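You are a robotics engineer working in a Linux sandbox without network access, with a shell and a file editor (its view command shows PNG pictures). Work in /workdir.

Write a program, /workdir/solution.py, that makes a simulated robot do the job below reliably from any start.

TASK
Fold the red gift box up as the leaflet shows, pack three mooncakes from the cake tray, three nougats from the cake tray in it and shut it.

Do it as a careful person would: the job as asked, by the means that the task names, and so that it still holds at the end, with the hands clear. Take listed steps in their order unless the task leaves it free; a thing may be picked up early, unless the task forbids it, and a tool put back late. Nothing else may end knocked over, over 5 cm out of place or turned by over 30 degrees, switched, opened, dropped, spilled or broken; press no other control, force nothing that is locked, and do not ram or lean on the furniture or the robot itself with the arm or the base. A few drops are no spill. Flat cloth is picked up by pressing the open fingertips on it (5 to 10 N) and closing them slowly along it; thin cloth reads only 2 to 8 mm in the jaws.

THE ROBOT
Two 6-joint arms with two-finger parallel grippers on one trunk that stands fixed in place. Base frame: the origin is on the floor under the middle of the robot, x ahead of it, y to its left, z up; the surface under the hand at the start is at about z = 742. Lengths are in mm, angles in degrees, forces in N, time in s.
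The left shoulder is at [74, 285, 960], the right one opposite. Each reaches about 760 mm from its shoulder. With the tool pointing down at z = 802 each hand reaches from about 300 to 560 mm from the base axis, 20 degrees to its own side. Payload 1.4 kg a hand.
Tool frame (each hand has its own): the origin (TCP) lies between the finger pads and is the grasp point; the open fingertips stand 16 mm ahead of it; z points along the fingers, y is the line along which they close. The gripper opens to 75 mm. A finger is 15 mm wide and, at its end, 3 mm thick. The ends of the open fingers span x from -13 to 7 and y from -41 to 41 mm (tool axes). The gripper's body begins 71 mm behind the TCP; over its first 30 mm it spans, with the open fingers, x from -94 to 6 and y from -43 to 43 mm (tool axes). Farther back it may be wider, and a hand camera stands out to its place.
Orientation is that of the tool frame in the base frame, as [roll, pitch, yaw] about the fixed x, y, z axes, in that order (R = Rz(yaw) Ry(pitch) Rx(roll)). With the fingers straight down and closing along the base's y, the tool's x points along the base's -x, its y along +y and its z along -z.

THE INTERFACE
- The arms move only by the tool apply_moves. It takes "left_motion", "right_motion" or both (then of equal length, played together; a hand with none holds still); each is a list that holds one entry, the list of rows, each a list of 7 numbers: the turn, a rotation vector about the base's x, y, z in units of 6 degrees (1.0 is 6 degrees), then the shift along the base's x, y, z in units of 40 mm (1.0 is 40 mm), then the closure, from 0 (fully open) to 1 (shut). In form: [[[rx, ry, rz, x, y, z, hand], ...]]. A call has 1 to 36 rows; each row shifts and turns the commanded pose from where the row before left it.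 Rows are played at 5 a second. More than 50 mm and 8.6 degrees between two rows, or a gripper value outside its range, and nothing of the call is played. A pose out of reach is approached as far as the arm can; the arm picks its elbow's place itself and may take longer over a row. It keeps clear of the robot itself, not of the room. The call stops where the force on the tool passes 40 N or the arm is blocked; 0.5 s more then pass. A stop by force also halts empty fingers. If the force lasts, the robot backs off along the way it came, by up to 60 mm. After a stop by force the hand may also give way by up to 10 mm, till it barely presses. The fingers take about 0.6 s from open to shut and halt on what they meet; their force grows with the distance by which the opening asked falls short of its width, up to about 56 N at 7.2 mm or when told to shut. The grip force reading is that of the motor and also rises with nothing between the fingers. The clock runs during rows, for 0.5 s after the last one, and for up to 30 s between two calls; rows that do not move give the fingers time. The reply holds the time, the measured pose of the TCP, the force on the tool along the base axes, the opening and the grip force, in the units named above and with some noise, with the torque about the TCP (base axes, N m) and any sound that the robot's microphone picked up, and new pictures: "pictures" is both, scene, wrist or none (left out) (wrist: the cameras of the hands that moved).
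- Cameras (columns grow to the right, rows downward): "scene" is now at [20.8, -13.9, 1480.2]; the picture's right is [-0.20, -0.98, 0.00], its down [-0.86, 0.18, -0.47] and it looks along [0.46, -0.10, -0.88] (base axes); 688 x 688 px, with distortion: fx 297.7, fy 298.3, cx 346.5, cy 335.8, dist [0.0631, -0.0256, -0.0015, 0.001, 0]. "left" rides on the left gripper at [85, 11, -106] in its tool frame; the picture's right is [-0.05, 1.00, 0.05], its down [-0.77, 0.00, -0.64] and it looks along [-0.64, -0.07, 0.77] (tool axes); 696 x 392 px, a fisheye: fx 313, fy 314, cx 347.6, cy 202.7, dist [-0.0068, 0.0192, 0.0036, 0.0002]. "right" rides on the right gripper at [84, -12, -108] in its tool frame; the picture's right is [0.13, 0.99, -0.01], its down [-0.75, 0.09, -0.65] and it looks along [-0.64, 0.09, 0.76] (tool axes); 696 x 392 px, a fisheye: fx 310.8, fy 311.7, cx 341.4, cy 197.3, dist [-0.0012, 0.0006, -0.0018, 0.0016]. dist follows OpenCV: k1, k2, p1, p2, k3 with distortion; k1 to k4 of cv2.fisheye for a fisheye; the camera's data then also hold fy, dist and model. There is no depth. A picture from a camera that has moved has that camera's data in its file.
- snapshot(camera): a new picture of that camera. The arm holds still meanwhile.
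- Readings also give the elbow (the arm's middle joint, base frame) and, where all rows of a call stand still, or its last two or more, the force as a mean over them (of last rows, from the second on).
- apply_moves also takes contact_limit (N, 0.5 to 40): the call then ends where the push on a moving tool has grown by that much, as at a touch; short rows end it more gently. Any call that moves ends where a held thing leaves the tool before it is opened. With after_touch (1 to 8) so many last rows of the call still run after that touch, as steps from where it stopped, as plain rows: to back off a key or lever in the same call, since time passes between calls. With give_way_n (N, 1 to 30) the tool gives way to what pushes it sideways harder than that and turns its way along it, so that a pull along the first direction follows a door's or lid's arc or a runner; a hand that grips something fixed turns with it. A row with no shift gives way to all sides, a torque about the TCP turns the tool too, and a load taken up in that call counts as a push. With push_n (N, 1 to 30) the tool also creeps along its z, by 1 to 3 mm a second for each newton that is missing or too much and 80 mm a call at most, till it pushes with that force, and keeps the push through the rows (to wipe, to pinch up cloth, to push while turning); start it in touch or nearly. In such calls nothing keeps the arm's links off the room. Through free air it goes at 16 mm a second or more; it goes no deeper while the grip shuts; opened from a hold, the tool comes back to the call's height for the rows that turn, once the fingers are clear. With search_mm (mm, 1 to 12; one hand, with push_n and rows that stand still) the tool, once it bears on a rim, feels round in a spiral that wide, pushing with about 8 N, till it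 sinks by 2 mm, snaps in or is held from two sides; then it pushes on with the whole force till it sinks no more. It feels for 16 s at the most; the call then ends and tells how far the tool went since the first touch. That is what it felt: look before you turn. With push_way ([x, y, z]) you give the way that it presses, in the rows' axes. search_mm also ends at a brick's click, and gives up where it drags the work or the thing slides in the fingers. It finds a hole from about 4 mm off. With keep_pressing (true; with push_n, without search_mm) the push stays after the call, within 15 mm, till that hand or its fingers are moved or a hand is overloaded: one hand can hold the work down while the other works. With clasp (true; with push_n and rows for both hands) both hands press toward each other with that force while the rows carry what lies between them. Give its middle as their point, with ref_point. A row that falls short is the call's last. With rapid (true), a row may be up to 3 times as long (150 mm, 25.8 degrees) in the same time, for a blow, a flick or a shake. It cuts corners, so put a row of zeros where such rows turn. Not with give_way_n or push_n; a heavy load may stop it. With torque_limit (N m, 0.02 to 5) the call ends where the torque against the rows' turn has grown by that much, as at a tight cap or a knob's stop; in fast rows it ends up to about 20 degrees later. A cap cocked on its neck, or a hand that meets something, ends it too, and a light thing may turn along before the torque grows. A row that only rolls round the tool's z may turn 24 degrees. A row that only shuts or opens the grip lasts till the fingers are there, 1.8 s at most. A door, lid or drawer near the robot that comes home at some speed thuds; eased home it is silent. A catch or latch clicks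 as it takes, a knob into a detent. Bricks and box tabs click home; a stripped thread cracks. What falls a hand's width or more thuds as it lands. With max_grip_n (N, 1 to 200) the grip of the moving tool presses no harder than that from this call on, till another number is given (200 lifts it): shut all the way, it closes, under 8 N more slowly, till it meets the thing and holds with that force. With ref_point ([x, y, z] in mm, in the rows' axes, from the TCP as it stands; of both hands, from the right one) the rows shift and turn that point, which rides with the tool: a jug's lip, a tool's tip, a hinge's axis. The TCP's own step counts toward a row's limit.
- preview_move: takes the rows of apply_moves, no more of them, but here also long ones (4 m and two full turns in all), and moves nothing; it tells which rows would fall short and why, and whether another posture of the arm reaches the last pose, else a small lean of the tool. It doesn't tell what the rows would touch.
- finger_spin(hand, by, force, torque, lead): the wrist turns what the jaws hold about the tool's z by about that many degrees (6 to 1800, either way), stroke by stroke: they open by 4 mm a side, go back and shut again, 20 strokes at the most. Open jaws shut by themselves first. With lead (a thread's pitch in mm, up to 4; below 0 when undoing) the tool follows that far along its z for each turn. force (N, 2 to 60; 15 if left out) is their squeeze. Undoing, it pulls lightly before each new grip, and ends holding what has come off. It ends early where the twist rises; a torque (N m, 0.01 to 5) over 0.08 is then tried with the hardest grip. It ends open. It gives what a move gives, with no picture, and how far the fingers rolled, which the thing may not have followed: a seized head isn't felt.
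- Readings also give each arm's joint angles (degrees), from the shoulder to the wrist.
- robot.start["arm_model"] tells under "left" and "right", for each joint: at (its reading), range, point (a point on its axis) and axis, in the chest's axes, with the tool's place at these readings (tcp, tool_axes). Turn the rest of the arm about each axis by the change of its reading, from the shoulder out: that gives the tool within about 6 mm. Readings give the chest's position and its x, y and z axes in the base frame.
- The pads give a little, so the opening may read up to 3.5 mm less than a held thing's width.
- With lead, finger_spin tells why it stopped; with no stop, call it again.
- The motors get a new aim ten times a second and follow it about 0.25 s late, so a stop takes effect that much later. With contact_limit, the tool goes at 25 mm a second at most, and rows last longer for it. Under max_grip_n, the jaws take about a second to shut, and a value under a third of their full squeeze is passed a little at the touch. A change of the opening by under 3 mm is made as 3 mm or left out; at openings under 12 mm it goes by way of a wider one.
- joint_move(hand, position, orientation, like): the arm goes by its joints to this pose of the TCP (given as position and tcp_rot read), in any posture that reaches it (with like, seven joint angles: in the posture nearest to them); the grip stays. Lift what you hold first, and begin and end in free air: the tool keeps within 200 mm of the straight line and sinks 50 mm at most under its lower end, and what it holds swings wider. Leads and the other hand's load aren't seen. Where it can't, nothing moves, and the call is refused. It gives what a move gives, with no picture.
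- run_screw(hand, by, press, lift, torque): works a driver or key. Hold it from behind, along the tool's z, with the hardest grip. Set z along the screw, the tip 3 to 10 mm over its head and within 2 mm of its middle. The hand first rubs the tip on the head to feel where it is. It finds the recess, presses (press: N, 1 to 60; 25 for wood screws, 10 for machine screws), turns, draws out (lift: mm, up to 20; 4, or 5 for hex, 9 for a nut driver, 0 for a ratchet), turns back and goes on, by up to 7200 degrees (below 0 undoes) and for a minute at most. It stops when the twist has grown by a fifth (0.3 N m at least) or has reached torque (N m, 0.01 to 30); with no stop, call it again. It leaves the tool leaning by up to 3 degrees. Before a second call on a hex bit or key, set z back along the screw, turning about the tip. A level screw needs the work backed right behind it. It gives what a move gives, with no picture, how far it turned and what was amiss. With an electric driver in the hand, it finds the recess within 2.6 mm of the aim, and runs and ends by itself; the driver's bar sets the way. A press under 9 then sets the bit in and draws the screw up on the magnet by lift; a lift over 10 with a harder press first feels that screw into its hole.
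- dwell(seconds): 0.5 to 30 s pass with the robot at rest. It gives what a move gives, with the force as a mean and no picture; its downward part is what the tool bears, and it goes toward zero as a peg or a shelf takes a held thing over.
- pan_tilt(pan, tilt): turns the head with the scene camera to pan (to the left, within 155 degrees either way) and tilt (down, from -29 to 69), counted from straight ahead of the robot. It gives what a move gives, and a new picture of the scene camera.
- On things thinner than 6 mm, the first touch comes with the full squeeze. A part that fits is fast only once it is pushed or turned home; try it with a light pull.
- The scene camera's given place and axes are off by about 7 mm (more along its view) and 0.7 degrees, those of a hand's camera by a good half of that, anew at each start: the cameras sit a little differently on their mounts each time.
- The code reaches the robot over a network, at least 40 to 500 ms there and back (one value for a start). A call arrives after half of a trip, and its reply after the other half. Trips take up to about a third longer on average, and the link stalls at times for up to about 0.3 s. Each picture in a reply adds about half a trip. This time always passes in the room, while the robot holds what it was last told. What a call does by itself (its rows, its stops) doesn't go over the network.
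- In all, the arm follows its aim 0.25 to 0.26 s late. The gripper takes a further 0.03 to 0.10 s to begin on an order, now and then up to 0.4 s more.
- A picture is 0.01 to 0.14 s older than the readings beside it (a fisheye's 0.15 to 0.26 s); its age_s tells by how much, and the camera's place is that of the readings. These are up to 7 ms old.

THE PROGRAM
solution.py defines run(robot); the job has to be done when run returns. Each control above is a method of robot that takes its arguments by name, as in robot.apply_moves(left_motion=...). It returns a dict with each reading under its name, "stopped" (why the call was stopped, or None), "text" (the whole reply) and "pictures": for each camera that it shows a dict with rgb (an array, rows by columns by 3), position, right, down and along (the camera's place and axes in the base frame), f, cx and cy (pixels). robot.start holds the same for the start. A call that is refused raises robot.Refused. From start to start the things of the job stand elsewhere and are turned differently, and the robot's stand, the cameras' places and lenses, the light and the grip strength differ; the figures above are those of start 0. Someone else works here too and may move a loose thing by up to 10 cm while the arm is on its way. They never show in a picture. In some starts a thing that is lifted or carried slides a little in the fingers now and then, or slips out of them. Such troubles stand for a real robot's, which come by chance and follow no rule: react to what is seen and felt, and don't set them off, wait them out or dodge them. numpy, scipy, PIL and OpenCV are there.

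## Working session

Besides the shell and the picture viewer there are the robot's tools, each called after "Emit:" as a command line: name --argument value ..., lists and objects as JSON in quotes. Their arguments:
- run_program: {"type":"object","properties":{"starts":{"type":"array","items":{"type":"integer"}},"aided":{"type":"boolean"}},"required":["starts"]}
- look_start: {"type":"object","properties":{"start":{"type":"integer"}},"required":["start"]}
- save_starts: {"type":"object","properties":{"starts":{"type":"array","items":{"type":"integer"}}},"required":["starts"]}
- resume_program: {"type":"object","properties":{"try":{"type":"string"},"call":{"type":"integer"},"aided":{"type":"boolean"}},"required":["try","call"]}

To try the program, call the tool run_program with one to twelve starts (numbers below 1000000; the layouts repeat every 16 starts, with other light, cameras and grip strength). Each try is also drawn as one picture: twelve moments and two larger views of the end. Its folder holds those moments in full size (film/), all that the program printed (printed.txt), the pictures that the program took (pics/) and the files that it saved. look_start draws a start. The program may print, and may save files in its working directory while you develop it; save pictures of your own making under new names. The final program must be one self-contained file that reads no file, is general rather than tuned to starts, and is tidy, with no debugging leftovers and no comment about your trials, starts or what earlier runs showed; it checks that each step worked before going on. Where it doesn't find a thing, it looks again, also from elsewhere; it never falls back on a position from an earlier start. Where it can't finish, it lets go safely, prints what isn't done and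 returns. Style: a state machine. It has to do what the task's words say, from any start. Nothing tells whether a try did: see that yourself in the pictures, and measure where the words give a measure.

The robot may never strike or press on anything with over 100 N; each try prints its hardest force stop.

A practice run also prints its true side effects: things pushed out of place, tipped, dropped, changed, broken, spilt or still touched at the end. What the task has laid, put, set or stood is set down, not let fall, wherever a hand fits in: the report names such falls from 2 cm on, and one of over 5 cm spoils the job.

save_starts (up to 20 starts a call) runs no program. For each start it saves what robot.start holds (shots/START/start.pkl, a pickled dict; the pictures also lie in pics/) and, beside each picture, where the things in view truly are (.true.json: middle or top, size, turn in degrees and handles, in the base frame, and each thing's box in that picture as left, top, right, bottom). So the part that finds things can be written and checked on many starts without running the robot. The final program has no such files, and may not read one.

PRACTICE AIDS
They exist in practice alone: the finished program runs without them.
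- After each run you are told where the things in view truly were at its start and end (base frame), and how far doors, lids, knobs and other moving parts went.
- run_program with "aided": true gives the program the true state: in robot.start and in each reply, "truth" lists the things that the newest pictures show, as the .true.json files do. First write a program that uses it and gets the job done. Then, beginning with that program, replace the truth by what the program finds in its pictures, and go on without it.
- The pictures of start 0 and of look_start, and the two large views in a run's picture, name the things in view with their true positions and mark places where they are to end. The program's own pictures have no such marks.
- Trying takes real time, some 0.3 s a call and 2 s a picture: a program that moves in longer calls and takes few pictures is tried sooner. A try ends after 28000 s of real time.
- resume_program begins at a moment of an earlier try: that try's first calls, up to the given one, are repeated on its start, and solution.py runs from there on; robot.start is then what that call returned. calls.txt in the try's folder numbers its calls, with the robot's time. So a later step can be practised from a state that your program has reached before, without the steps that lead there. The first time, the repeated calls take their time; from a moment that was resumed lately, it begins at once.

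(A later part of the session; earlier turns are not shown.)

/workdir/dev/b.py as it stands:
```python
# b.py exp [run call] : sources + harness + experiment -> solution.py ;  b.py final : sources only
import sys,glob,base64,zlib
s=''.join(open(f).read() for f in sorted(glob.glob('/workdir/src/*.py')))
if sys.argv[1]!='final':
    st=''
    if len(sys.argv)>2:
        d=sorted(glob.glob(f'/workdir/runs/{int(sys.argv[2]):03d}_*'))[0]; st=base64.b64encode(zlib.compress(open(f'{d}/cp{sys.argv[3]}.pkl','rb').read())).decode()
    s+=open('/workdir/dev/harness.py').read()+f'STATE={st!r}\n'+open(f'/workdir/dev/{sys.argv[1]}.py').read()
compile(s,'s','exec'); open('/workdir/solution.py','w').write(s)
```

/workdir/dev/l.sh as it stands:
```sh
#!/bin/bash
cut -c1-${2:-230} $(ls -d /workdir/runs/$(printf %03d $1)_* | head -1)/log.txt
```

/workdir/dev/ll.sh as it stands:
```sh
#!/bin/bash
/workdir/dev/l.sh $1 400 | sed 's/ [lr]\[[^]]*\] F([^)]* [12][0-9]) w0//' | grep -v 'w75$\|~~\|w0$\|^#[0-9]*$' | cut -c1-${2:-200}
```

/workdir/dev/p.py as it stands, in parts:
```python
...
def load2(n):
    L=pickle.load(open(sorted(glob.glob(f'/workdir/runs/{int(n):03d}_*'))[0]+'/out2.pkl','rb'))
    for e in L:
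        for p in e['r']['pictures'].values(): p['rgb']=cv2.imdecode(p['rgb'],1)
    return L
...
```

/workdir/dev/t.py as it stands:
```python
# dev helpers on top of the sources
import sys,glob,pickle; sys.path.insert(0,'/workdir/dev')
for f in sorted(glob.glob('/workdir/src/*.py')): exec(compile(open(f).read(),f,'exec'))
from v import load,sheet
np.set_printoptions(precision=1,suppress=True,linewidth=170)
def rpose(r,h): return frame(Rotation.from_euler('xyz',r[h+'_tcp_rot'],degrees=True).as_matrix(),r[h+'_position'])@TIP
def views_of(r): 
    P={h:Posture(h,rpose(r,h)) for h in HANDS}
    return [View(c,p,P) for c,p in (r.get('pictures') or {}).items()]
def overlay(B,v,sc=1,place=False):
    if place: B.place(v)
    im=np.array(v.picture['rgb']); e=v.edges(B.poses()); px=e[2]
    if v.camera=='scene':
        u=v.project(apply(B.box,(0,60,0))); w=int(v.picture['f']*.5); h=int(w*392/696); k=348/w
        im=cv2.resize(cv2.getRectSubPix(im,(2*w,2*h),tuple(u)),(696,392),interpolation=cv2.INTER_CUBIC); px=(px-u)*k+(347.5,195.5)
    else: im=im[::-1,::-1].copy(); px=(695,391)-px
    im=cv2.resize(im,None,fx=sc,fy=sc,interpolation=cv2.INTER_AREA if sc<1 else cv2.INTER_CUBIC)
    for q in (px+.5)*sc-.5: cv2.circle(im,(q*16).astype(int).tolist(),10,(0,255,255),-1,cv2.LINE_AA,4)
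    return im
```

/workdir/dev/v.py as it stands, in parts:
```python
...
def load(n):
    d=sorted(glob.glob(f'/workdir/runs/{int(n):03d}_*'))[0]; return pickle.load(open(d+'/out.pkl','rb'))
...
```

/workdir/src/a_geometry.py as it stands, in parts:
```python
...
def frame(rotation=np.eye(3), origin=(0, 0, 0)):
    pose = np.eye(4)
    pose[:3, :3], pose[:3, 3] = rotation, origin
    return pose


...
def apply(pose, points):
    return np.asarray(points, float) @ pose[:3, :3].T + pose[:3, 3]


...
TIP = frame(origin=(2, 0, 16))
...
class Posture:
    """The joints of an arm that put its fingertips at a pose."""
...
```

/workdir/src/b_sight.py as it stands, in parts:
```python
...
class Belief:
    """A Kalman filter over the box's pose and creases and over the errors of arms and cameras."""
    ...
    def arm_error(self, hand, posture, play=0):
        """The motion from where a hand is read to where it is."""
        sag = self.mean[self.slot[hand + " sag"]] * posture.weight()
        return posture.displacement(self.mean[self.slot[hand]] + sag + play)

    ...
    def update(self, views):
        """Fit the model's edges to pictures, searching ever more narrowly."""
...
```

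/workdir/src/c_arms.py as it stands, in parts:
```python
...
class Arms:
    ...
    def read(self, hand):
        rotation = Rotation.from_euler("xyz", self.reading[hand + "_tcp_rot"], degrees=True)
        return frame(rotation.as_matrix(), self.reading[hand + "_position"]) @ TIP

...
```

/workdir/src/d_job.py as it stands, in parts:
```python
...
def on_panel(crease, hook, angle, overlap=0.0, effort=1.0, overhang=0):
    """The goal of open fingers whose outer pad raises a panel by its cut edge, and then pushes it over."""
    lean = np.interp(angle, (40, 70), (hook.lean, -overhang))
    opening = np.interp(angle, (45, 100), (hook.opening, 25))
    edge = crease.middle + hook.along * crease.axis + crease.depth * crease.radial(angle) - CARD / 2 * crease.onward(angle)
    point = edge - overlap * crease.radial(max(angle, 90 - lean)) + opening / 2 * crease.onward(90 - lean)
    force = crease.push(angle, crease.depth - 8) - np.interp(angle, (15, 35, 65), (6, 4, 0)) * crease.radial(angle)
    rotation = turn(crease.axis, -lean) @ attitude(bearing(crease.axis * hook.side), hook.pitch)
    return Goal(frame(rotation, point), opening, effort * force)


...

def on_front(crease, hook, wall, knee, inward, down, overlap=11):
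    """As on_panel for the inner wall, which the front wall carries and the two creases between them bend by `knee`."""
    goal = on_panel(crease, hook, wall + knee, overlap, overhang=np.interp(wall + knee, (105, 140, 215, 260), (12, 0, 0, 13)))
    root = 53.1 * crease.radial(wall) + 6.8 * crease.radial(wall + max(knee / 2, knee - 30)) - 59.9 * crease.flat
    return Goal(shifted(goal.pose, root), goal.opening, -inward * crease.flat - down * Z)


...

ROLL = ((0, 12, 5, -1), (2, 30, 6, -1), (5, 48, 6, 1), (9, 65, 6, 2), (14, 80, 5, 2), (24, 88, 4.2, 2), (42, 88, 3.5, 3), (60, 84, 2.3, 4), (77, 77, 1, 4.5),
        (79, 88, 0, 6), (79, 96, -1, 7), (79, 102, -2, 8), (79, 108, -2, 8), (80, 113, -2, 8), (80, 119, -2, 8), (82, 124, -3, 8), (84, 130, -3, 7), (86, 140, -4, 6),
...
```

Emit:
resume_program --try "052_start0" --call 171 --aided true

```text
start 0: the program ran to its end; ended at 459 s after 52 calls; force stops 0; side effects: none; picture: runs/061_start0/film.png
truly, at the start (base frame, mm): red gift box middle [425.0, 126.0, 744.0], turned -20.0 degrees; mooncake middle [471.0, -344.0, 756.0], turned 10.0 degrees; red gift box inside top [425.0, 128.0, 745.0], turned -20.0 degrees; mooncake middle [358.0, -272.0, 756.0], turned 133.0 degrees; mooncake middle [450.0, -170.0, 756.0], turned 145.0 degrees; nougat middle [388.0, -363.0, 756.0], turned 123.0 degrees; nougat middle [361.0, -186.0, 756.0], turned -17.0 degrees; nougat middle [459.0, -262.0, 756.0], turned 31.0 degrees; red gift box left front ear middle [265.0, 66.0, 744.0], turned to -0.0 degrees (shut 90.0, open 0.0); cake tray middle [414.0, -260.0, 749.0], turned -167.0 degrees; red gift box wall top middle [375.0, -8.0, 744.0], turned to -0.0 degrees (shut 90.0, open 0.0);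 red gift box inner wall middle [364.0, -35.0, 744.0], turned to -0.0 degrees (shut 90.0, open 0.0); red gift box front wall middle [385.0, 20.0, 744.0], turned to -0.0 degrees (shut 90.0, open 0.0); red gift box left side middle [305.0, 171.0, 744.0], turned to 0.0 degrees (shut 90.0, open 0.0); red gift box right front ear middle [505.0, -24.0, 744.0], turned to 0.0 degrees (shut 90.0, open 0.0); red gift box left back ear middle [344.0, 276.0, 744.0], turned to 0.0 degrees (shut 90.0, open 0.0)
truly, at the end (base frame, mm): red gift box middle [396.0, 113.0, 744.0], turned -7.0 degrees; mooncake middle [471.0, -344.0, 756.0], turned 10.0 degrees; red gift box inside top [396.0, 115.0, 745.0], turned -7.0 degrees; mooncake middle [358.0, -272.0, 756.0], turned 133.0 degrees; mooncake middle [450.0, -170.0, 756.0], turned 145.0 degrees; nougat middle [388.0, -363.0, 756.0], turned 123.0 degrees; nougat middle [361.0, -186.0, 756.0], turned -17.0 degrees; nougat middle [459.0, -262.0, 756.0], turned 31.0 degrees; red gift box left lid wing middle [306.0, 351.0, 744.0], turned to 0.0 degrees (shut 90.0, open 0.0); red gift box inner wall middle [377.0, -47.0, 771.0], turned to 37.5 degrees (shut 90.0, open 0.0); cake tray middle [414.0, -260.0, 749.0], turned -167.0 degrees; red gift box lid flap middle [435.0, 436.0, 744.0], turned to 0.0 degrees (shut 90.0, open 0.0); red gift box wall top middle [379.0, -29.0, 749.0], turned to 11.4 degrees (shut 90.0, open 0.0); red gift box lid middle [423.0, 333.0, 744.0], turned to -0.0 degrees (shut 90.0, open 0.0); red gift box left front ear middle [304.0, 36.0, 778.0], turned to 80.7 degrees (shut 90.0, open 0.0); red gift box left back ear middle [325.0, 208.0, 778.0], turned to 85.3 degrees (shut 90.0, open 0.0)
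truly, parts that move: red gift box left front ear turns from 90 (shut) to 0 (open) degrees: -0 at the start, -0 to 80.7 on the way, 80.7 at the end; red gift box wall top turns from 90 (shut) to 0 (open) degrees: -0 at the start, -0 to 30.7 on the way, 11.4 at the end; red gift box inner wall turns from 90 (shut) to 0 (open) degrees: -0 at the start, -0 to 74.7 on the way, 37.5 at the end; red gift box front wall turns from 90 (shut) to 0 (open) degrees: -0 at the start, -0 to 18.1 on the way, 4.5 at the end; red gift box left side turns from 90 (shut) to 0 (open) degrees: 0 at the start, 0 to 71.9 on the way, 71.9 at the end; red gift box right front ear turns from 90 (shut) to 0 (open) degrees: 0 at the start, 0 to 86.2 on the way, 86.2 at the end; red gift box left back ear turns from 90 (shut) to 0 (open) degrees: 0 at the start, 0 to 85.4 on the way, 85.3 at the end; red gift box left lid wing turns from 90 (shut) to 0 (open) degrees: 0 at the start, 0 to 0 on the way, 0 at the end
```

```bash
cd /workdir && dev/ll.sh 61
```

```text
   plan right [0, -1, 6, 12, 72] 32 hold (0, 65) (45, 30, -80) 10
#172 l[0.8 64.8 13.6] F(-1 0 1) w0 r[-0.1 -166.8 17.5] F(-1 0 -0) w72 rbe=96 rfe=86
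#176 r[-0.3 -166.1 5.2] F(-3 -3 2) w72
#177 r[-0.4 -166.2 3.8] F(-3 -2 5) w72
#178 r[-0.3 -166.5 3.6] F(-0 1 7) w72
#179 r[0.4 -156.6 8.9] F(-2 -13 -2) w73 fw=1
#180 r[2.3 -144.8 38.2] F(-1 -14 3) w73 rgb=(395, 112, 744, -7, 0) iw=20 wt=16 fw=0
#181 r[-0.2 -169.7 23.3] F(4 4 -2) w72 rgb=(395, 113, 744, -7, 0) iw=5 wt=2
#182 r[0.2 -169.5 4.5] F(2 1 3) w72
#183 r[0.3 -157.3 5.4] F(-3 -7 3) w73
#184 r[0.3 -152.3 22.4] F(1 -8 -1) w73 rgb=(396, 113, 744, -7, 0) iw=12 wt=9 fw=2
#185 r[0.2 -146.8 36.2] F(-6 -12 3) w66 iw=20 wt=16 fw=7
#186 r[1.0 -124.4 44.9] F(-7 -9 5) w47 iw=56 wt=30 fw=0
#187 r[0.9 -111.3 52.8] F(-6 -7 0) w31 iw=72 fw=8 wt=31
#188 r[1.7 -100.9 61.3] F(-5 -8 1) w25 iw=75 fw=18
#189 r[3.6 -71.9 70.5] F(4 5 -1) w25 fw=4 iw=38 wt=11
#190 r[3.1 -56.6 73.2] F(-5 -4 0) w25
#191 r[-1.6 -46.8 71.8] F(-6 -7 -1) w25
#192 r[-2.9 -49.9 61.8] F(-1 -1 1) w25
#193 r[-4.7 -55.7 53.8] F(4 3 0) w25
#194 r[-6.3 -62.2 49.7] F(4 3 0) w25
#195 r[-7.0 -62.6 46.1] F(0 -1 1) w25
#196 r[-7.2 -62.2 40.9] F(0 -0 2) w25
#197 r[-7.9 -63.8 35.4] F(1 1 -0) w25
#198 r[-9.2 -69.0 31.0] F(4 4 -2) w25
#199 r[-7.8 -69.2 27.2] F(-5 -7 1) w25
#200 r[-8.7 -76.0 20.9] F(-6 -6 1) w25
#201 r[-8.4 -87.0 17.8] F(3 4 -0) w25
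#202 r[-8.9 -101.7 17.4] F(1 1 -2) w25
#203 r[-12.9 -116.7 16.8] F(5 7 -2) w25
#204 l[1.7 72.7 1.0] F(-4 -5 30) w0 r[-15.9 -141.0 26.7] F(6 7 -2) w25
#207 r[-1.3 -47.0 11.2] F(-4 -6 0) w25
#209 r[-0.3 -37.9 97.5] F(-1 -1 -2) w25 rs=73 ls=72
#210 r[0.6 -87.3 99.0] F(5 6 -1) w50
#212 r[0.6 -88.5 22.3] F(0 0 2) w50
#214 r[0.6 -85.0 21.5] F(-2 -3 2) w25
#218 r[2.0 -84.0 74.4] F(-2 -3 -2) w25
   scan front wall 12.0
   scan left side 76.0
   scan right side 72.0
   fit s0.86 l0.88 r1.00 [394.1 103.8 743.   -7.8] fw=10(4) wt=90(11) iw=90(38) ls=72 lfe=83 lbe=83 rs=73 rfe=84 rbe=96
== end @223 t=458
```

```bash
cd /workdir && python - <<'E'
s=open('src/d_job.py').read()
s=s.replace("(105, 140, 215, 260), (12, 0, 0, 13))","(215, 260), (0, 13))")
s=s.replace("inward, down, overlap=11):","inward, down, overlap=14):")
s=s[:s.index('ROLL = (')]+'''ROLL = ((0, 10, 5, -1, 7), (1, 25, 6, -1, 6), (3, 40, 7, 1, 6), (5, 55, 8, 2, 6), (2, 30, 0, 0, 6), (0, 25, -2, 0, 12), (2, 27, 2, 0),
        (6, 42, 7, 1), (12, 56, 7, 2), (18, 72, 6, 2), (23, 87, 4.5, 2), (42, 88, 3.5, 3), (60, 84, 2.3, 4), (77, 77, 1, 4.5),
        (79, 88, 0, 6), (79, 96, -1, 7), (79, 102, -2, 8), (79, 108, -2, 8), (80, 113, -2, 8), (80, 119, -2, 8), (82, 124, -3, 8), (84, 130, -3, 7), (86, 140, -4, 6),
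        (90, 155, -5, 4), (90, 170, -6, 2), (90, 180, -7, 1), (90, 180, -11, 1))
'''
open('src/d_job.py','w').write(s)
E
python dev/b.py e3 52 171 && python dev/fake.py
```

```text
cpu 4.242765665054321
   plan right [0, -1, 6, 12, 72] 32 hold (0, 65) (45, 30, -80) 10
   scan front wall 90.0
   scan left side 71.331799791564
   scan right side 73.5336850989076
== end @227 t=0
```

Emit:
resume_program --try "052_start0" --call 171 --aided true

```text
start 0: the program ran to its end; ended at 433 s after 35 calls; force stops 0; side effects: gift is still touched; gift inner is still touched; picture: runs/062_start0/film.png
truly, at the start (base frame, mm): red gift box middle [425.0, 126.0, 744.0], turned -20.0 degrees; mooncake middle [471.0, -344.0, 756.0], turned 10.0 degrees; red gift box inside top [425.0, 128.0, 745.0], turned -20.0 degrees; mooncake middle [358.0, -272.0, 756.0], turned 133.0 degrees; mooncake middle [450.0, -170.0, 756.0], turned 145.0 degrees; nougat middle [388.0, -363.0, 756.0], turned 123.0 degrees; nougat middle [361.0, -186.0, 756.0], turned -17.0 degrees; nougat middle [459.0, -262.0, 756.0], turned 31.0 degrees; red gift box left front ear middle [265.0, 66.0, 744.0], turned to -0.0 degrees (shut 90.0, open 0.0); cake tray middle [414.0, -260.0, 749.0], turned -167.0 degrees; red gift box wall top middle [375.0, -8.0, 744.0], turned to -0.0 degrees (shut 90.0, open 0.0); red gift box inner wall middle [364.0, -35.0, 744.0], turned to -0.0 degrees (shut 90.0, open 0.0); red gift box front wall middle [385.0, 20.0, 744.0], turned to -0.0 degrees (shut 90.0, open 0.0); red gift box left side middle [305.0, 171.0, 744.0], turned to 0.0 degrees (shut 90.0, open 0.0); red gift box right front ear middle [505.0, -24.0, 744.0], turned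 to 0.0 degrees (shut 90.0, open 0.0); red gift box left back ear middle [344.0, 276.0, 744.0], turned to 0.0 degrees (shut 90.0, open 0.0)
truly, at the end (base frame, mm): red gift box middle [396.0, 124.0, 744.0], turned -7.0 degrees; mooncake middle [471.0, -344.0, 756.0], turned 10.0 degrees; red gift box inside top [397.0, 126.0, 745.0], turned -7.0 degrees; mooncake middle [358.0, -272.0, 756.0], turned 133.0 degrees; mooncake middle [450.0, -170.0, 756.0], turned 145.0 degrees; nougat middle [388.0, -363.0, 756.0], turned 123.0 degrees; nougat middle [361.0, -186.0, 756.0], turned -17.0 degrees; nougat middle [459.0, -262.0, 756.0], turned 31.0 degrees; red gift box inner wall middle [381.0, -5.0, 788.0], turned to 36.4 degrees (shut 90.0, open 0.0); red gift box wall top middle [380.0, -13.0, 760.0], turned to 61.0 degrees (shut 90.0, open 0.0); red gift box front wall middle [383.0, 13.0, 750.0], turned to 14.3 degrees (shut 90.0, open 0.0); red gift box back wall middle [410.0, 237.0, 744.0], turned to -0.2 degrees (shut 90.0, open 0.0); red gift box right back ear middle [487.0, 194.0, 778.0], turned to 96.4 degrees (shut 90.0, open 0.0); red gift box left back ear middle [330.0, 219.0, 775.0], turned to 85.3 degrees (shut 90.0, open 0.0); red gift box right front ear middle [467.0, 30.0, 778.0], turned to 86.5 degrees (shut 90.0, open 0.0); red gift box left front ear middle [309.0, 47.0, 775.0], turned to 81.1 degrees (shut 90.0, open 0.0)
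truly, parts that move: red gift box left front ear turns from 90 (shut) to 0 (open) degrees: -0 at the start, -0 to 95.8 on the way, 81.1 at the end; red gift box wall top turns from 90 (shut) to 0 (open) degrees: -0 at the start, -0 to 83.7 on the way, 61 at the end; red gift box inner wall turns from 90 (shut) to 0 (open) degrees: -0 at the start, -0 to 53.3 on the way, 36.4 at the end; red gift box front wall turns from 90 (shut) to 0 (open) degrees: -0 at the start, -0 to 89.2 on the way, 14.3 at the end; red gift box left side turns from 90 (shut) to 0 (open) degrees: 0 at the start, 0 to 0 on the way, 0 at the end; red gift box right front ear turns from 90 (shut) to 0 (open) degrees: 0 at the start, 0 to 94.8 on the way, 86.5 at the end; red gift box left back ear turns from 90 (shut) to 0 (open) degrees: 0 at the start, 0 to 85.4 on the way, 85.3 at the end; red gift box left lid wing turns from 90 (shut) to 0 (open) degrees: 0 at the start, 0 to 0 on the way, 0 at the end
```

```bash
cd /workdir && dev/ll.sh 62 | tail -n +9
```

```text
#183 r[1.3 -156.6 7.7] F(-3 -8 -0) w73 iw=7 wt=3
#184 r[1.4 -153.0 21.7] F(-1 -9 -0) w73 iw=12 wt=8 fw=2
#185 r[1.8 -145.2 36.3] F(4 -5 2) w73 iw=19 wt=15 fw=4
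#186 r[4.9 -121.9 49.4] F(-3 -6 2) w60 iw=48 wt=26 fw=6
#187 r[1.1 -152.5 27.0] F(-0 1 1) w70 iw=25 wt=10 fw=2
#188 r[-4.7 -165.7 11.0] F(-2 -1 1) w70 iw=23 fw=1
#189 r[-0.0 -150.0 16.6] F(-2 -3 -0) w70 iw=24
#190 r[6.6 -117.5 39.8] F(-2 -5 -0) w70 iw=44 wt=20 fw=9
#191 r[6.4 -114.6 50.5] F(-4 -7 -0) w53 iw=41 wt=21 fw=23
#192 r[6.3 -110.9 59.9] F(-5 -9 2) w34 iw=42 wt=22 fw=36
#193 r[5.8 -107.2 63.2] F(-5 -9 3) w25 iw=45 wt=23 fw=42
#194 r[5.9 -88.2 71.2] F(-3 -7 4) w25 iw=44 wt=22 fw=59
#195 r[5.7 -69.4 73.8] F(-4 -8 4) w25 iw=41 wt=21 fw=76 lfe=84
#196 r[5.6 -56.5 73.7] F(-0 -4 4) w25 iw=36 wt=18 fw=88 rfe=92 lfe=92
#197 r[5.3 -54.1 70.4] F(-2 -5 14) w25 iw=37 wt=19 fw=89 rfe=95 lfe=96
#198 r[5.0 -64.7 66.5] F(1 -3 17) w26 iw=47 wt=26 fw=77 rfe=87 lfe=85
#199 r[4.7 -81.3 57.8] F(3 -3 11) w26 iw=53 wt=46 fw=56 rfe=86 lfe=81
#200 r[4.3 -83.5 56.1] F(3 -5 16) w25 fw=54 lfe=78
#201 r[4.0 -88.5 53.2] F(1 -7 16) w25 wt=49 fw=47 lfe=73
#202 r[3.7 -94.2 48.5] F(2 -6 14) w25 wt=54 fw=39 lfe=71
#203 r[3.9 -101.6 41.7] F(7 -3 9) w25 wt=61 fw=28 lfe=68
#204 r[3.5 -103.8 36.3] F(1 -9 10) w25 fw=22 wt=67 lfe=74
#205 l[2.0 71.0 1.3] F(-3 -2 30) w0 r[3.6 -101.2 29.8] F(1 -7 4) w25 rgb=(395, 113, 744, -7, 0) fw=18 wt=84 rfe=89 lfe=89
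#206 l[-0.2 64.5 9.2] F(-2 0 1) w0 r[3.8 -111.4 31.5] F(-0 -0 2) w25 !stopped in row 1 (right hand): the held thing left the tool; the commanded pose is now the measured one rgb=(396, 122, 744, -7, 0)
<run_path>.Trouble: stopped in row 1 (right hand): the held thing left the tool; the commanded pose is now the measured one
run:1038 main:1047 roll_front:941 stroke:890 move:614
== end @206 t=433
```

```bash
cd /workdir && cat > dev/ov.py <<'E'
import sys; A=sys.argv[1:]; sys.argv=sys.argv[:1]
exec(open('/workdir/dev/p.py').read())
for n in A:
    L=load2(n); B=Belief(); B.__dict__.update(pickle.load(open('/workdir/runs/052_start0/cp171.pkl','rb'))[1]); print('run',n)
    for e in L:
        if e['name']!='apply_moves' or not 179<=e['n']<=199: continue
        r=e['r']; h='right'; T=e['T']
        P=frame(Rotation.from_euler('xyz',r[h+'_tcp_rot'],degrees=True).as_matrix(),r[h+'_position'])@TIP
        P=np.linalg.inv(B.box)@B.arm_error(h,Posture(h,P))@P
        w=r[h+'_gripper_width']; tips=apply(P,[(0,w/2,0),(0,-w/2,0)]); t=tips[tips[:,1].argmin()]
        fw,wt,iw=[T[k]['now'] for k in('front wall','wall top','inner wall')]
        d=lambda a:np.array([-np.cos(np.radians(a)),np.sin(np.radians(a))])
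        E=np.array([-86.5,0])+53.1*d(fw)+6.8*d(fw+wt)+49.6*d(fw+wt+iw)-1.5*d(fw+wt+iw+90)
        print(' ',e['n'],'(%.0f,%.0f)'%(fw,wt+iw),'lean %.0f'%np.degrees(np.arctan2(P[1,2],-P[2,2])),'edge-tip',E-t[1:])
E
python dev/ov.py 56 58 61
```

```text
run 56
  179 (2,0) lean 7 edge-tip [-3.  -3.4]
  180 (-0,36) lean 7 edge-tip [-6.2 -4. ]
  181 (-0,8) lean 6 edge-tip [  1.6 -13.7]
  182 (-0,8) lean 6 edge-tip [5.2 5.6]
  183 (-0,8) lean 7 edge-tip [-3.5  5.2]
  185 (2,18) lean 6 edge-tip [-3.6  4.4]
  187 (6,25) lean 5 edge-tip [-3.5  4.5]
  189 (8,38) lean 2 edge-tip [-3.8  4.8]
  191 (8,79) lean 4 edge-tip [-4.5 11.5]
  193 (21,90) lean 2 edge-tip [ 0.8 10.8]
  195 (42,89) lean 1 edge-tip [5.4 8.7]
  197 (57,91) lean -0 edge-tip [8.1 6.3]
  199 (74,92) lean -1 edge-tip [10.1  3.8]
run 58
  179 (-0,38) lean 8 edge-tip [-5.9 -4.1]
  180 (-0,10) lean 6 edge-tip [ 11.6 -11.6]
  181 (-0,10) lean 6 edge-tip [10.8  6.4]
  182 (-0,9) lean 7 edge-tip [-2.9  6.1]
  183 (0,22) lean 6 edge-tip [-4.1  4.8]
  184 (2,33) lean 5 edge-tip [-4.3  4.8]
  185 (-0,62) lean 4 edge-tip [-4.   6.8]
  186 (16,72) lean 4 edge-tip [-4.7 22.3]
  187 (34,71) lean 2 edge-tip [ 2.6 22. ]
  188 (54,67) lean 1 edge-tip [ 9.4 19.3]
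  189 (73,65) lean 0 edge-tip [15.3 15.3]
  190 (84,65) lean -1 edge-tip [18.1 11.9]
  191 (86,72) lean -2 edge-tip [20.9 10.7]
  192 (94,76) lean -1 edge-tip [28.   9.5]
  193 (94,79) lean -2 edge-tip [30.7 13.8]
  194 (94,82) lean -2 edge-tip [25.   3.4]
run 61
  179 (1,0) lean 7 edge-tip [-3.2 -3.7]
  180 (-0,36) lean 7 edge-tip [-6.1 -3.9]
  181 (-0,7) lean 6 edge-tip [  9.7 -14.6]
  182 (-0,7) lean 6 edge-tip [9.5 4.2]
  183 (-0,7) lean 7 edge-tip [-2.4  4. ]
  184 (2,21) lean 6 edge-tip [-4.1  2.8]
  185 (7,35) lean -2 edge-tip [-3.3  4. ]
  186 (-0,87) lean -8 edge-tip [-2.1  4.5]
  187 (8,103) lean -8 edge-tip [-1.2  3.7]
  188 (18,105) lean -7 edge-tip [-1.9  0.9]
  189 (4,49) lean 0 edge-tip [-92.2 -25.5]
  190 (4,49) lean 2 edge-tip [-107.5  -27.8]
  191 (4,49) lean 0 edge-tip [-117.3  -26.8]
  192 (4,49) lean -2 edge-tip [-114.2  -17.2]
  193 (4,49) lean -3 edge-tip [-108.5   -9.7]
  194 (4,49) lean -5 edge-tip [-101.9   -6. ]
  195 (4,49) lean -6 edge-tip [-101.6   -2.4]
  196 (4,49) lean -6 edge-tip [-102.     2.8]
  197 (4,49) lean -6 edge-tip [-100.4    8.3]
  198 (4,49) lean -7 edge-tip [-95.2  12.4]
  199 (4,49) lean -7 edge-tip [-95.   16.2]
```

```bash
cd /workdir && python - <<'E'
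s=open('src/d_job.py').read()
s=s.replace("(215, 260), (0, 13))","(105, 135, 215, 260), (12, 0, 0, 13))")
s=s.replace("inward, down, overlap=14):","inward, down, overlap=12):")
s=s[:s.index('ROLL = (')]+'''ROLL = ((0, 10, 5, -1, 6), (0, 30, 7, 0, 5), (0, 50, 8, 3, 5), (0, 70, 6, 3, 5), (0, 90, 4.5, 3, 6), (0, 98, 4, 6),
        (20, 92, 4.2, 2), (42, 88, 3.5, 3), (60, 82, 2.3, 4), (75, 72, 1.5, 4.5), (88, 68, 0.5, 4.5),
        (88, 90, 0, 5), (88, 104, 0, 5), (88, 112, 0, 5), (88, 120, 0, 5), (88, 128, 0, 5), (88, 136, -1, 5), (89, 145, -2, 5),
        (90, 158, -4, 4), (90, 170, -6, 2), (90, 180, -7, 1), (90, 180, -11, 1))
'''
open('src/d_job.py','w').write(s)
E
python dev/b.py e3 52 171 && python dev/fake.py
```

```text
cpu 3.8544504642486572
   plan right [0, -1, 6, 12, 72] 32 hold (0, 65) (45, 30, -80) 10
   scan front wall 90.0
   scan left side 71.331799791564
   scan right side 73.5336850989076
== end @222 t=0
```

Emit:
resume_program --try "052_start0" --call 171 --aided true

```text
start 0: the program ran to its end; ended at 460 s after 51 calls; force stops 0; side effects: none; picture: runs/063_start0/film.png
truly, at the start (base frame, mm): red gift box middle [425.0, 126.0, 744.0], turned -20.0 degrees; mooncake middle [471.0, -344.0, 756.0], turned 10.0 degrees; red gift box inside top [425.0, 128.0, 745.0], turned -20.0 degrees; mooncake middle [358.0, -272.0, 756.0], turned 133.0 degrees; mooncake middle [450.0, -170.0, 756.0], turned 145.0 degrees; nougat middle [388.0, -363.0, 756.0], turned 123.0 degrees; nougat middle [361.0, -186.0, 756.0], turned -17.0 degrees; nougat middle [459.0, -262.0, 756.0], turned 31.0 degrees; red gift box left front ear middle [265.0, 66.0, 744.0], turned to -0.0 degrees (shut 90.0, open 0.0); cake tray middle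 [414.0, -260.0, 749.0], turned -167.0 degrees; red gift box wall top middle [375.0, -8.0, 744.0], turned to -0.0 degrees (shut 90.0, open 0.0); red gift box inner wall middle [364.0, -35.0, 744.0], turned to -0.0 degrees (shut 90.0, open 0.0); red gift box front wall middle [385.0, 20.0, 744.0], turned to -0.0 degrees (shut 90.0, open 0.0); red gift box left side middle [305.0, 171.0, 744.0], turned to 0.0 degrees (shut 90.0, open 0.0); red gift box right front ear middle [505.0, -24.0, 744.0], turned to 0.0 degrees (shut 90.0, open 0.0); red gift box left back ear middle [344.0, 276.0, 744.0], turned to 0.0 degrees (shut 90.0, open 0.0)
truly, at the end (base frame, mm): red gift box middle [396.0, 113.0, 744.0], turned -7.0 degrees; mooncake middle [471.0, -344.0, 756.0], turned 10.0 degrees; red gift box inside top [396.0, 114.0, 745.0], turned -7.0 degrees; mooncake middle [358.0, -272.0, 756.0], turned 133.0 degrees; mooncake middle [450.0, -170.0, 756.0], turned 145.0 degrees; nougat middle [388.0, -363.0, 756.0], turned 123.0 degrees; nougat middle [361.0, -186.0, 756.0], turned -17.0 degrees; nougat middle [459.0, -262.0, 756.0], turned 31.0 degrees; red gift box left lid wing middle [306.0, 350.0, 744.0], turned to 0.0 degrees (shut 90.0, open 0.0); red gift box inner wall middle [376.0, -44.0, 778.0], turned to 43.1 degrees (shut 90.0, open 0.0); cake tray middle [414.0, -260.0, 749.0], turned -167.0 degrees; red gift box lid flap middle [435.0, 435.0, 744.0], turned to 0.0 degrees (shut 90.0, open 0.0); red gift box wall top middle [378.0, -28.0, 754.0], turned to 7.0 degrees (shut 90.0, open 0.0); red gift box lid middle [423.0, 332.0, 744.0], turned to -0.0 degrees (shut 90.0, open 0.0); red gift box left front ear middle [303.0, 36.0, 778.0], turned to 80.7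 degrees (shut 90.0, open 0.0); red gift box left back ear middle [325.0, 208.0, 778.0], turned to 85.3 degrees (shut 90.0, open 0.0)
truly, parts that move: red gift box left front ear turns from 90 (shut) to 0 (open) degrees: -0 at the start, -0 to 80.7 on the way, 80.7 at the end; red gift box wall top turns from 90 (shut) to 0 (open) degrees: -0 at the start, -0 to 22.6 on the way, 7 at the end; red gift box inner wall turns from 90 (shut) to 0 (open) degrees: -0 at the start, -0 to 85.2 on the way, 43.1 at the end; red gift box front wall turns from 90 (shut) to 0 (open) degrees: -0 at the start, -0 to 32.7 on the way, 10.2 at the end; red gift box left side turns from 90 (shut) to 0 (open) degrees: 0 at the start, 0 to 71.9 on the way, 71.9 at the end; red gift box right front ear turns from 90 (shut) to 0 (open) degrees: 0 at the start, 0 to 86.2 on the way, 86.2 at the end; red gift box left back ear turns from 90 (shut) to 0 (open) degrees: 0 at the start, 0 to 85.4 on the way, 85.3 at the end; red gift box left lid wing turns from 90 (shut) to 0 (open) degrees: 0 at the start, 0 to 0 on the way, 0 at the end
```

```bash
cd /workdir && dev/ll.sh 63 | tail -n +9
```

```text
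#182 r[2.1 -156.2 7.5] F(-3 -10 2) w73 iw=8
#183 r[2.6 -149.9 22.9] F(-2 -10 -1) w73 iw=16 wt=12
#184 r[2.3 -138.9 35.8] F(-6 -12 4) w68 iw=33 wt=21
#185 r[4.8 -115.9 37.3] F(-1 -5 2) w51 iw=67 fw=7 wt=23
#186 r[4.5 -117.2 42.1] F(-2 -6 1) w34 iw=74 wt=21 fw=12
#187 r[4.4 -120.1 36.3] F(-3 -8 2) w27 iw=81 fw=6 wt=22
#188 r[4.7 -105.1 54.8] F(0 -4 -2) w25 iw=82 fw=24
#189 r[2.8 -85.5 68.3] F(2 -0 1) w25 iw=85 wt=20 fw=33
#190 r[3.4 -60.6 73.8] F(-4 -6 0) w24 fw=10 iw=45 wt=7
#191 r[1.0 -49.6 76.4] F(-6 -7 -0) w24
#192 r[-0.2 -40.5 71.0] F(-5 -7 0) w24
#193 r[-1.9 -39.0 54.3] F(-6 -7 0) w24 ls=72
#194 r[-1.8 -38.7 43.9] F(1 -0 1) w24
#195 r[-2.9 -39.7 38.1] F(-0 -1 1) w24
#196 r[-3.5 -42.4 30.3] F(4 3 -1) w24
#197 r[-3.2 -43.9 25.5] F(0 1 0) w24
#198 r[-3.6 -52.1 22.0] F(-5 -7 -0) w24
#199 r[-4.7 -61.2 17.3] F(-4 -4 -0) w24
#200 r[-8.2 -80.4 13.6] F(-3 -5 0) w24
#201 l[1.6 71.0 1.6] F(-3 -3 30) w0 r[-9.5 -100.9 15.3] F(-7 -9 1) w24
#202 l[1.6 71.4 1.4] F(-1 -2 30) w0 r[-12.2 -115.1 15.3] F(6 8 -3) w24
#203 l[1.9 71.9 0.8] F(-0 -4 30) w0 r[-16.2 -141.2 25.3] F(5 6 -1) w24 iw=44
#205 rgb=(396, 113, 744, -7, 0) iw=43
#206 r[1.0 -44.4 8.3] F(6 6 -2) w24
#208 r[0.7 -38.3 99.3] F(2 4 -0) w24 rs=73
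#209 r[-1.1 -88.9 99.3] F(3 2 -0) w50
#211 r[0.1 -88.9 21.7] F(-0 -1 1) w50
#213 r[0.8 -84.4 21.5] F(-2 -2 0) w25
#217 r[-1.8 -83.6 74.5] F(-4 -3 -1) w25
   scan front wall 12.0
   scan left side 76.0
   scan right side 76.0
   fit s0.85 l0.87 r0.99 [393.6 103.2 743.   -7.9] fw=12 wt=90(7) iw=90(43) ls=72 lfe=83 lbe=83 rs=74 rfe=84 rbe=96
== end @222 t=459
```

```bash
cd /workdir && python dev/ov.py 63 | head -13;  python dev/ov.py 55 62 | awk '$1>=184 && $1<=198 || /run/'
```

```text
run 63
  179 (-0,40) lean 8 edge-tip [-5.5 -3.8]
  180 (-0,11) lean 6 edge-tip [ 11.  -10.5]
  181 (-0,11) lean 6 edge-tip [10.   7.4]
  182 (-0,12) lean 7 edge-tip [-3.   6.2]
  183 (0,29) lean 7 edge-tip [-4.2  5.5]
  184 (-0,54) lean 1 edge-tip [-3.5  6.5]
  185 (7,90) lean -7 edge-tip [-0.  18.8]
  186 (12,95) lean -9 edge-tip [ 2.3 17.5]
  187 (6,103) lean -11 edge-tip [ 3.3 17.8]
  188 (24,103) lean -8 edge-tip [ 5.8 10.1]
  189 (33,106) lean -2 edge-tip [-1.5 -0.4]
  190 (10,52) lean 1 edge-tip [-96.8 -18.9]
run 55
  184 (-0,9) lean 7 edge-tip [-3.3  6.8]
  186 (2,19) lean 6 edge-tip [-3.   6.4]
  188 (6,29) lean 5 edge-tip [-3.1  6.3]
  190 (7,42) lean 2 edge-tip [-3.   6.9]
  192 (9,78) lean 4 edge-tip [-3.7 14.8]
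  194 (24,89) lean 1 edge-tip [ 2.6 13. ]
  196 (44,89) lean 1 edge-tip [ 7.5 11.2]
  198 (62,91) lean 0 edge-tip [10.6  7.3]
run 62
  184 (2,21) lean 7 edge-tip [-3.4  3.9]
  185 (4,34) lean 6 edge-tip [-4.3  3.5]
  186 (6,74) lean 7 edge-tip [-4.2 11.4]
  187 (2,35) lean 6 edge-tip [0.7 8.3]
  188 (1,33) lean 3 edge-tip [12.3 19.3]
  189 (1,34) lean 7 edge-tip [-2.8 17.1]
  190 (9,64) lean 11 edge-tip [-8.  25.8]
  191 (23,62) lean 6 edge-tip [-5.5 27. ]
  192 (36,64) lean 4 edge-tip [ 1.7 27.1]
  193 (42,68) lean 1 edge-tip [ 6.4 25.9]
  194 (59,66) lean 1 edge-tip [13.6 22.7]
  195 (76,62) lean 0 edge-tip [18.8 18.9]
  196 (88,54) lean -1 edge-tip [19.9 17.5]
  197 (89,56) lean -2 edge-tip [21.6 18.1]
  198 (77,73) lean -5 edge-tip [22.6 17.1]
```

```bash
cd /workdir && python - <<'E'
s=open('src/d_job.py').read()
s=s.replace("(105, 135, 215, 260), (12, 0, 0, 13))","(95, 125, 215, 260), (6, 0, 0, 13))")
s=s.replace("np.interp(angle, (40, 70), (hook.lean, -overhang))","np.interp(angle, (40, 60), (hook.lean, -overhang))")
s=s[:s.index('ROLL = (')]+'''ROLL = ((0, 10, 5, -1, 6), (8, 24, 5, 0, 6), (18, 35, 5, 1, 6), (18, 52, 5.5, 3, 8), (18, 70, 5.5, 3),
        (36, 71, 4.5, 3), (54, 72, 3.5, 4), (72, 73, 2, 4.5), (87, 75, 1, 4.5),
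        (88, 90, 0, 5), (88, 104, 0, 5), (88, 112, 0, 5), (88, 120, 0, 5), (88, 128, 0, 5), (88, 136, -1, 5), (89, 145, -2, 5, 14),
        (90, 158, -4, 4, 15), (90, 170, -6, 2, 15), (90, 180, -7, 1, 15), (90, 180, -11, 1, 15))
'''
open('src/d_job.py','w').write(s)
E
python dev/b.py e3 52 171 && python dev/fake.py
```

```text
cpu 3.7966349124908447
   plan right [0, -1, 6, 12, 72] 33 hold (0, 65) (45, 30, -80) 10
   scan front wall 90.0
   scan left side 71.331799791564
   scan right side 73.5336850989076
== end @220 t=0
```

Emit:
resume_program --try "052_start0" --call 171 --aided true

```text
start 0: the program ran to its end; ended at 458 s after 50 calls; force stops 0; side effects: none; picture: runs/064_start0/film.png
truly, at the start (base frame, mm): red gift box middle [425.0, 126.0, 744.0], turned -20.0 degrees; mooncake middle [471.0, -344.0, 756.0], turned 10.0 degrees; red gift box inside top [425.0, 128.0, 745.0], turned -20.0 degrees; mooncake middle [358.0, -272.0, 756.0], turned 133.0 degrees; mooncake middle [450.0, -170.0, 756.0], turned 145.0 degrees; nougat middle [388.0, -363.0, 756.0], turned 123.0 degrees; nougat middle [361.0, -186.0, 756.0], turned -17.0 degrees; nougat middle [459.0, -262.0, 756.0], turned 31.0 degrees; red gift box left front ear middle [265.0, 66.0, 744.0], turned to -0.0 degrees (shut 90.0, open 0.0); cake tray middle [414.0, -260.0, 749.0], turned -167.0 degrees; red gift box wall top middle [375.0, -8.0, 744.0], turned to -0.0 degrees (shut 90.0, open 0.0); red gift box inner wall middle [364.0, -35.0, 744.0], turned to -0.0 degrees (shut 90.0, open 0.0); red gift box front wall middle [385.0, 20.0, 744.0], turned to -0.0 degrees (shut 90.0, open 0.0); red gift box left side middle [305.0, 171.0, 744.0], turned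 to 0.0 degrees (shut 90.0, open 0.0); red gift box right front ear middle [505.0, -24.0, 744.0], turned to 0.0 degrees (shut 90.0, open 0.0); red gift box left back ear middle [344.0, 276.0, 744.0], turned to 0.0 degrees (shut 90.0, open 0.0)
truly, at the end (base frame, mm): red gift box middle [396.0, 113.0, 744.0], turned -7.0 degrees; mooncake middle [471.0, -344.0, 756.0], turned 10.0 degrees; red gift box inside top [396.0, 114.0, 745.0], turned -7.0 degrees; mooncake middle [358.0, -272.0, 756.0], turned 133.0 degrees; mooncake middle [450.0, -170.0, 756.0], turned 145.0 degrees; nougat middle [388.0, -363.0, 756.0], turned 123.0 degrees; nougat middle [361.0, -186.0, 756.0], turned -17.0 degrees; nougat middle [459.0, -262.0, 756.0], turned 31.0 degrees; red gift box left lid wing middle [307.0, 350.0, 744.0], turned to 0.0 degrees (shut 90.0, open 0.0); red gift box inner wall middle [376.0, -46.0, 775.0], turned to 9.7 degrees (shut 90.0, open 0.0); cake tray middle [414.0, -260.0, 749.0], turned -167.0 degrees; red gift box lid flap middle [436.0, 435.0, 744.0], turned to 0.0 degrees (shut 90.0, open 0.0); red gift box wall top middle [378.0, -28.0, 753.0], turned to 35.1 degrees (shut 90.0, open 0.0); red gift box lid middle [423.0, 332.0, 744.0], turned to -0.0 degrees (shut 90.0, open 0.0); red gift box left front ear middle [303.0, 36.0, 778.0], turned to 80.7 degrees (shut 90.0, open 0.0); red gift box left back ear middle [325.0, 208.0, 778.0], turned to 85.3 degrees (shut 90.0, open 0.0)
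truly, parts that move: red gift box left front ear turns from 90 (shut) to 0 (open) degrees: -0 at the start, -0 to 80.7 on the way, 80.7 at the end; red gift box wall top turns from 90 (shut) to 0 (open) degrees: -0 at the start, -0 to 71.8 on the way, 35.1 at the end; red gift box inner wall turns from 90 (shut) to 0 (open) degrees: -0 at the start, -0 to 27.9 on the way, 9.7 at the end; red gift box front wall turns from 90 (shut) to 0 (open) degrees: -0 at the start, -0 to 24.1 on the way, 7 at the end; red gift box left side turns from 90 (shut) to 0 (open) degrees: 0 at the start, 0 to 71.9 on the way, 71.9 at the end; red gift box right front ear turns from 90 (shut) to 0 (open) degrees: 0 at the start, 0 to 86.2 on the way, 86.2 at the end; red gift box left back ear turns from 90 (shut) to 0 (open) degrees: 0 at the start, 0 to 85.4 on the way, 85.3 at the end; red gift box left lid wing turns from 90 (shut) to 0 (open) degrees: 0 at the start, 0 to 0 on the way, 0 at the end
```

```bash
cd /workdir && dev/ll.sh 64 | tail -n +9; python dev/ov.py 64 | sed -n 5,13p
```

```text
#183 r[0.9 -157.0 8.5] F(-3 -8 1) w72 iw=7 wt=4
#184 r[1.0 -150.9 32.5] F(0 -6 -1) w72 iw=13 wt=10 fw=7
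#185 r[1.0 -137.8 53.7] F(-2 -6 1) w65 iw=22 wt=18 fw=16
#186 r[1.7 -123.3 56.4] F(-6 -8 2) w51 iw=28 wt=47 fw=8
#187 r[2.3 -112.2 57.7] F(-4 -5 2) w35 iw=27 wt=66 fw=9
#188 r[2.6 -96.3 72.6] F(-2 -4 -0) w25 iw=24 wt=72 fw=24
#189 r[4.4 -68.4 80.7] F(-3 -3 0) w25 fw=7 iw=10 wt=35
#190 r[3.2 -49.4 77.6] F(-5 -7 0) w25
#191 r[0.4 -34.9 68.8] F(-2 -2 0) w25 ls=72 rs=73
#192 r[-1.9 -37.1 54.2] F(1 1 0) w25
#193 r[-2.4 -38.6 43.6] F(1 2 1) w25
#194 r[-2.2 -38.7 37.0] F(-5 -7 1) w25
#195 r[-2.4 -40.8 32.3] F(0 1 0) w25
#196 r[-2.8 -43.6 25.4] F(4 4 -1) w25
#197 r[-3.8 -51.7 21.4] F(-4 -5 0) w25
#198 r[-3.4 -62.5 18.7] F(4 4 -1) w25
#199 r[-5.6 -81.6 16.2] F(-5 -5 0) w25
#200 r[-8.6 -99.8 18.7] F(-4 -5 0) w25
#201 r[-11.5 -114.1 19.6] F(7 8 -3) w25
#202 r[-16.3 -139.7 29.0] F(1 1 -1) w25
#204 rgb=(395, 113, 744, -7, 0)
#205 r[-0.2 -44.4 10.0] F(-3 -4 0) w25
#206 rgb=(396, 113, 744, -7, 0)
#207 r[-1.2 -36.0 96.5] F(-2 -1 -2) w25
#208 r[-0.0 -86.9 99.8] F(1 3 2) w50
#210 r[0.0 -88.0 20.2] F(1 2 1) w50
#212 r[0.5 -83.4 20.9] F(-2 -2 -0) w25
#216 r[0.7 -82.7 73.3] F(-1 -1 -2) w25
   scan front wall 12.0
   scan left side 76.0
   scan right side 76.0
   fit s0.85 l0.87 r1.00 [393.7 103.3 743.   -8. ] fw=11(7) wt=89(35) iw=89(10) ls=72 lfe=83 lbe=83 rs=73 rfe=84 rbe=96
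== end @221 t=457
  182 (-0,8) lean 6 edge-tip [9.8 5.2]
  183 (-0,11) lean 7 edge-tip [-2.4  4.1]
  184 (7,23) lean 7 edge-tip [-2.6  3.4]
  185 (16,40) lean -1 edge-tip [-2.4  3.7]
  186 (8,74) lean -3 edge-tip [-2.   4.5]
  187 (9,94) lean -2 edge-tip [-1.1  5.4]
  188 (24,96) lean -1 edge-tip [-1.9 -0.6]
  189 (7,45) lean 3 edge-tip [-95.1 -30.9]
  190 (7,45) lean 2 edge-tip [-114.1  -28.1]
```

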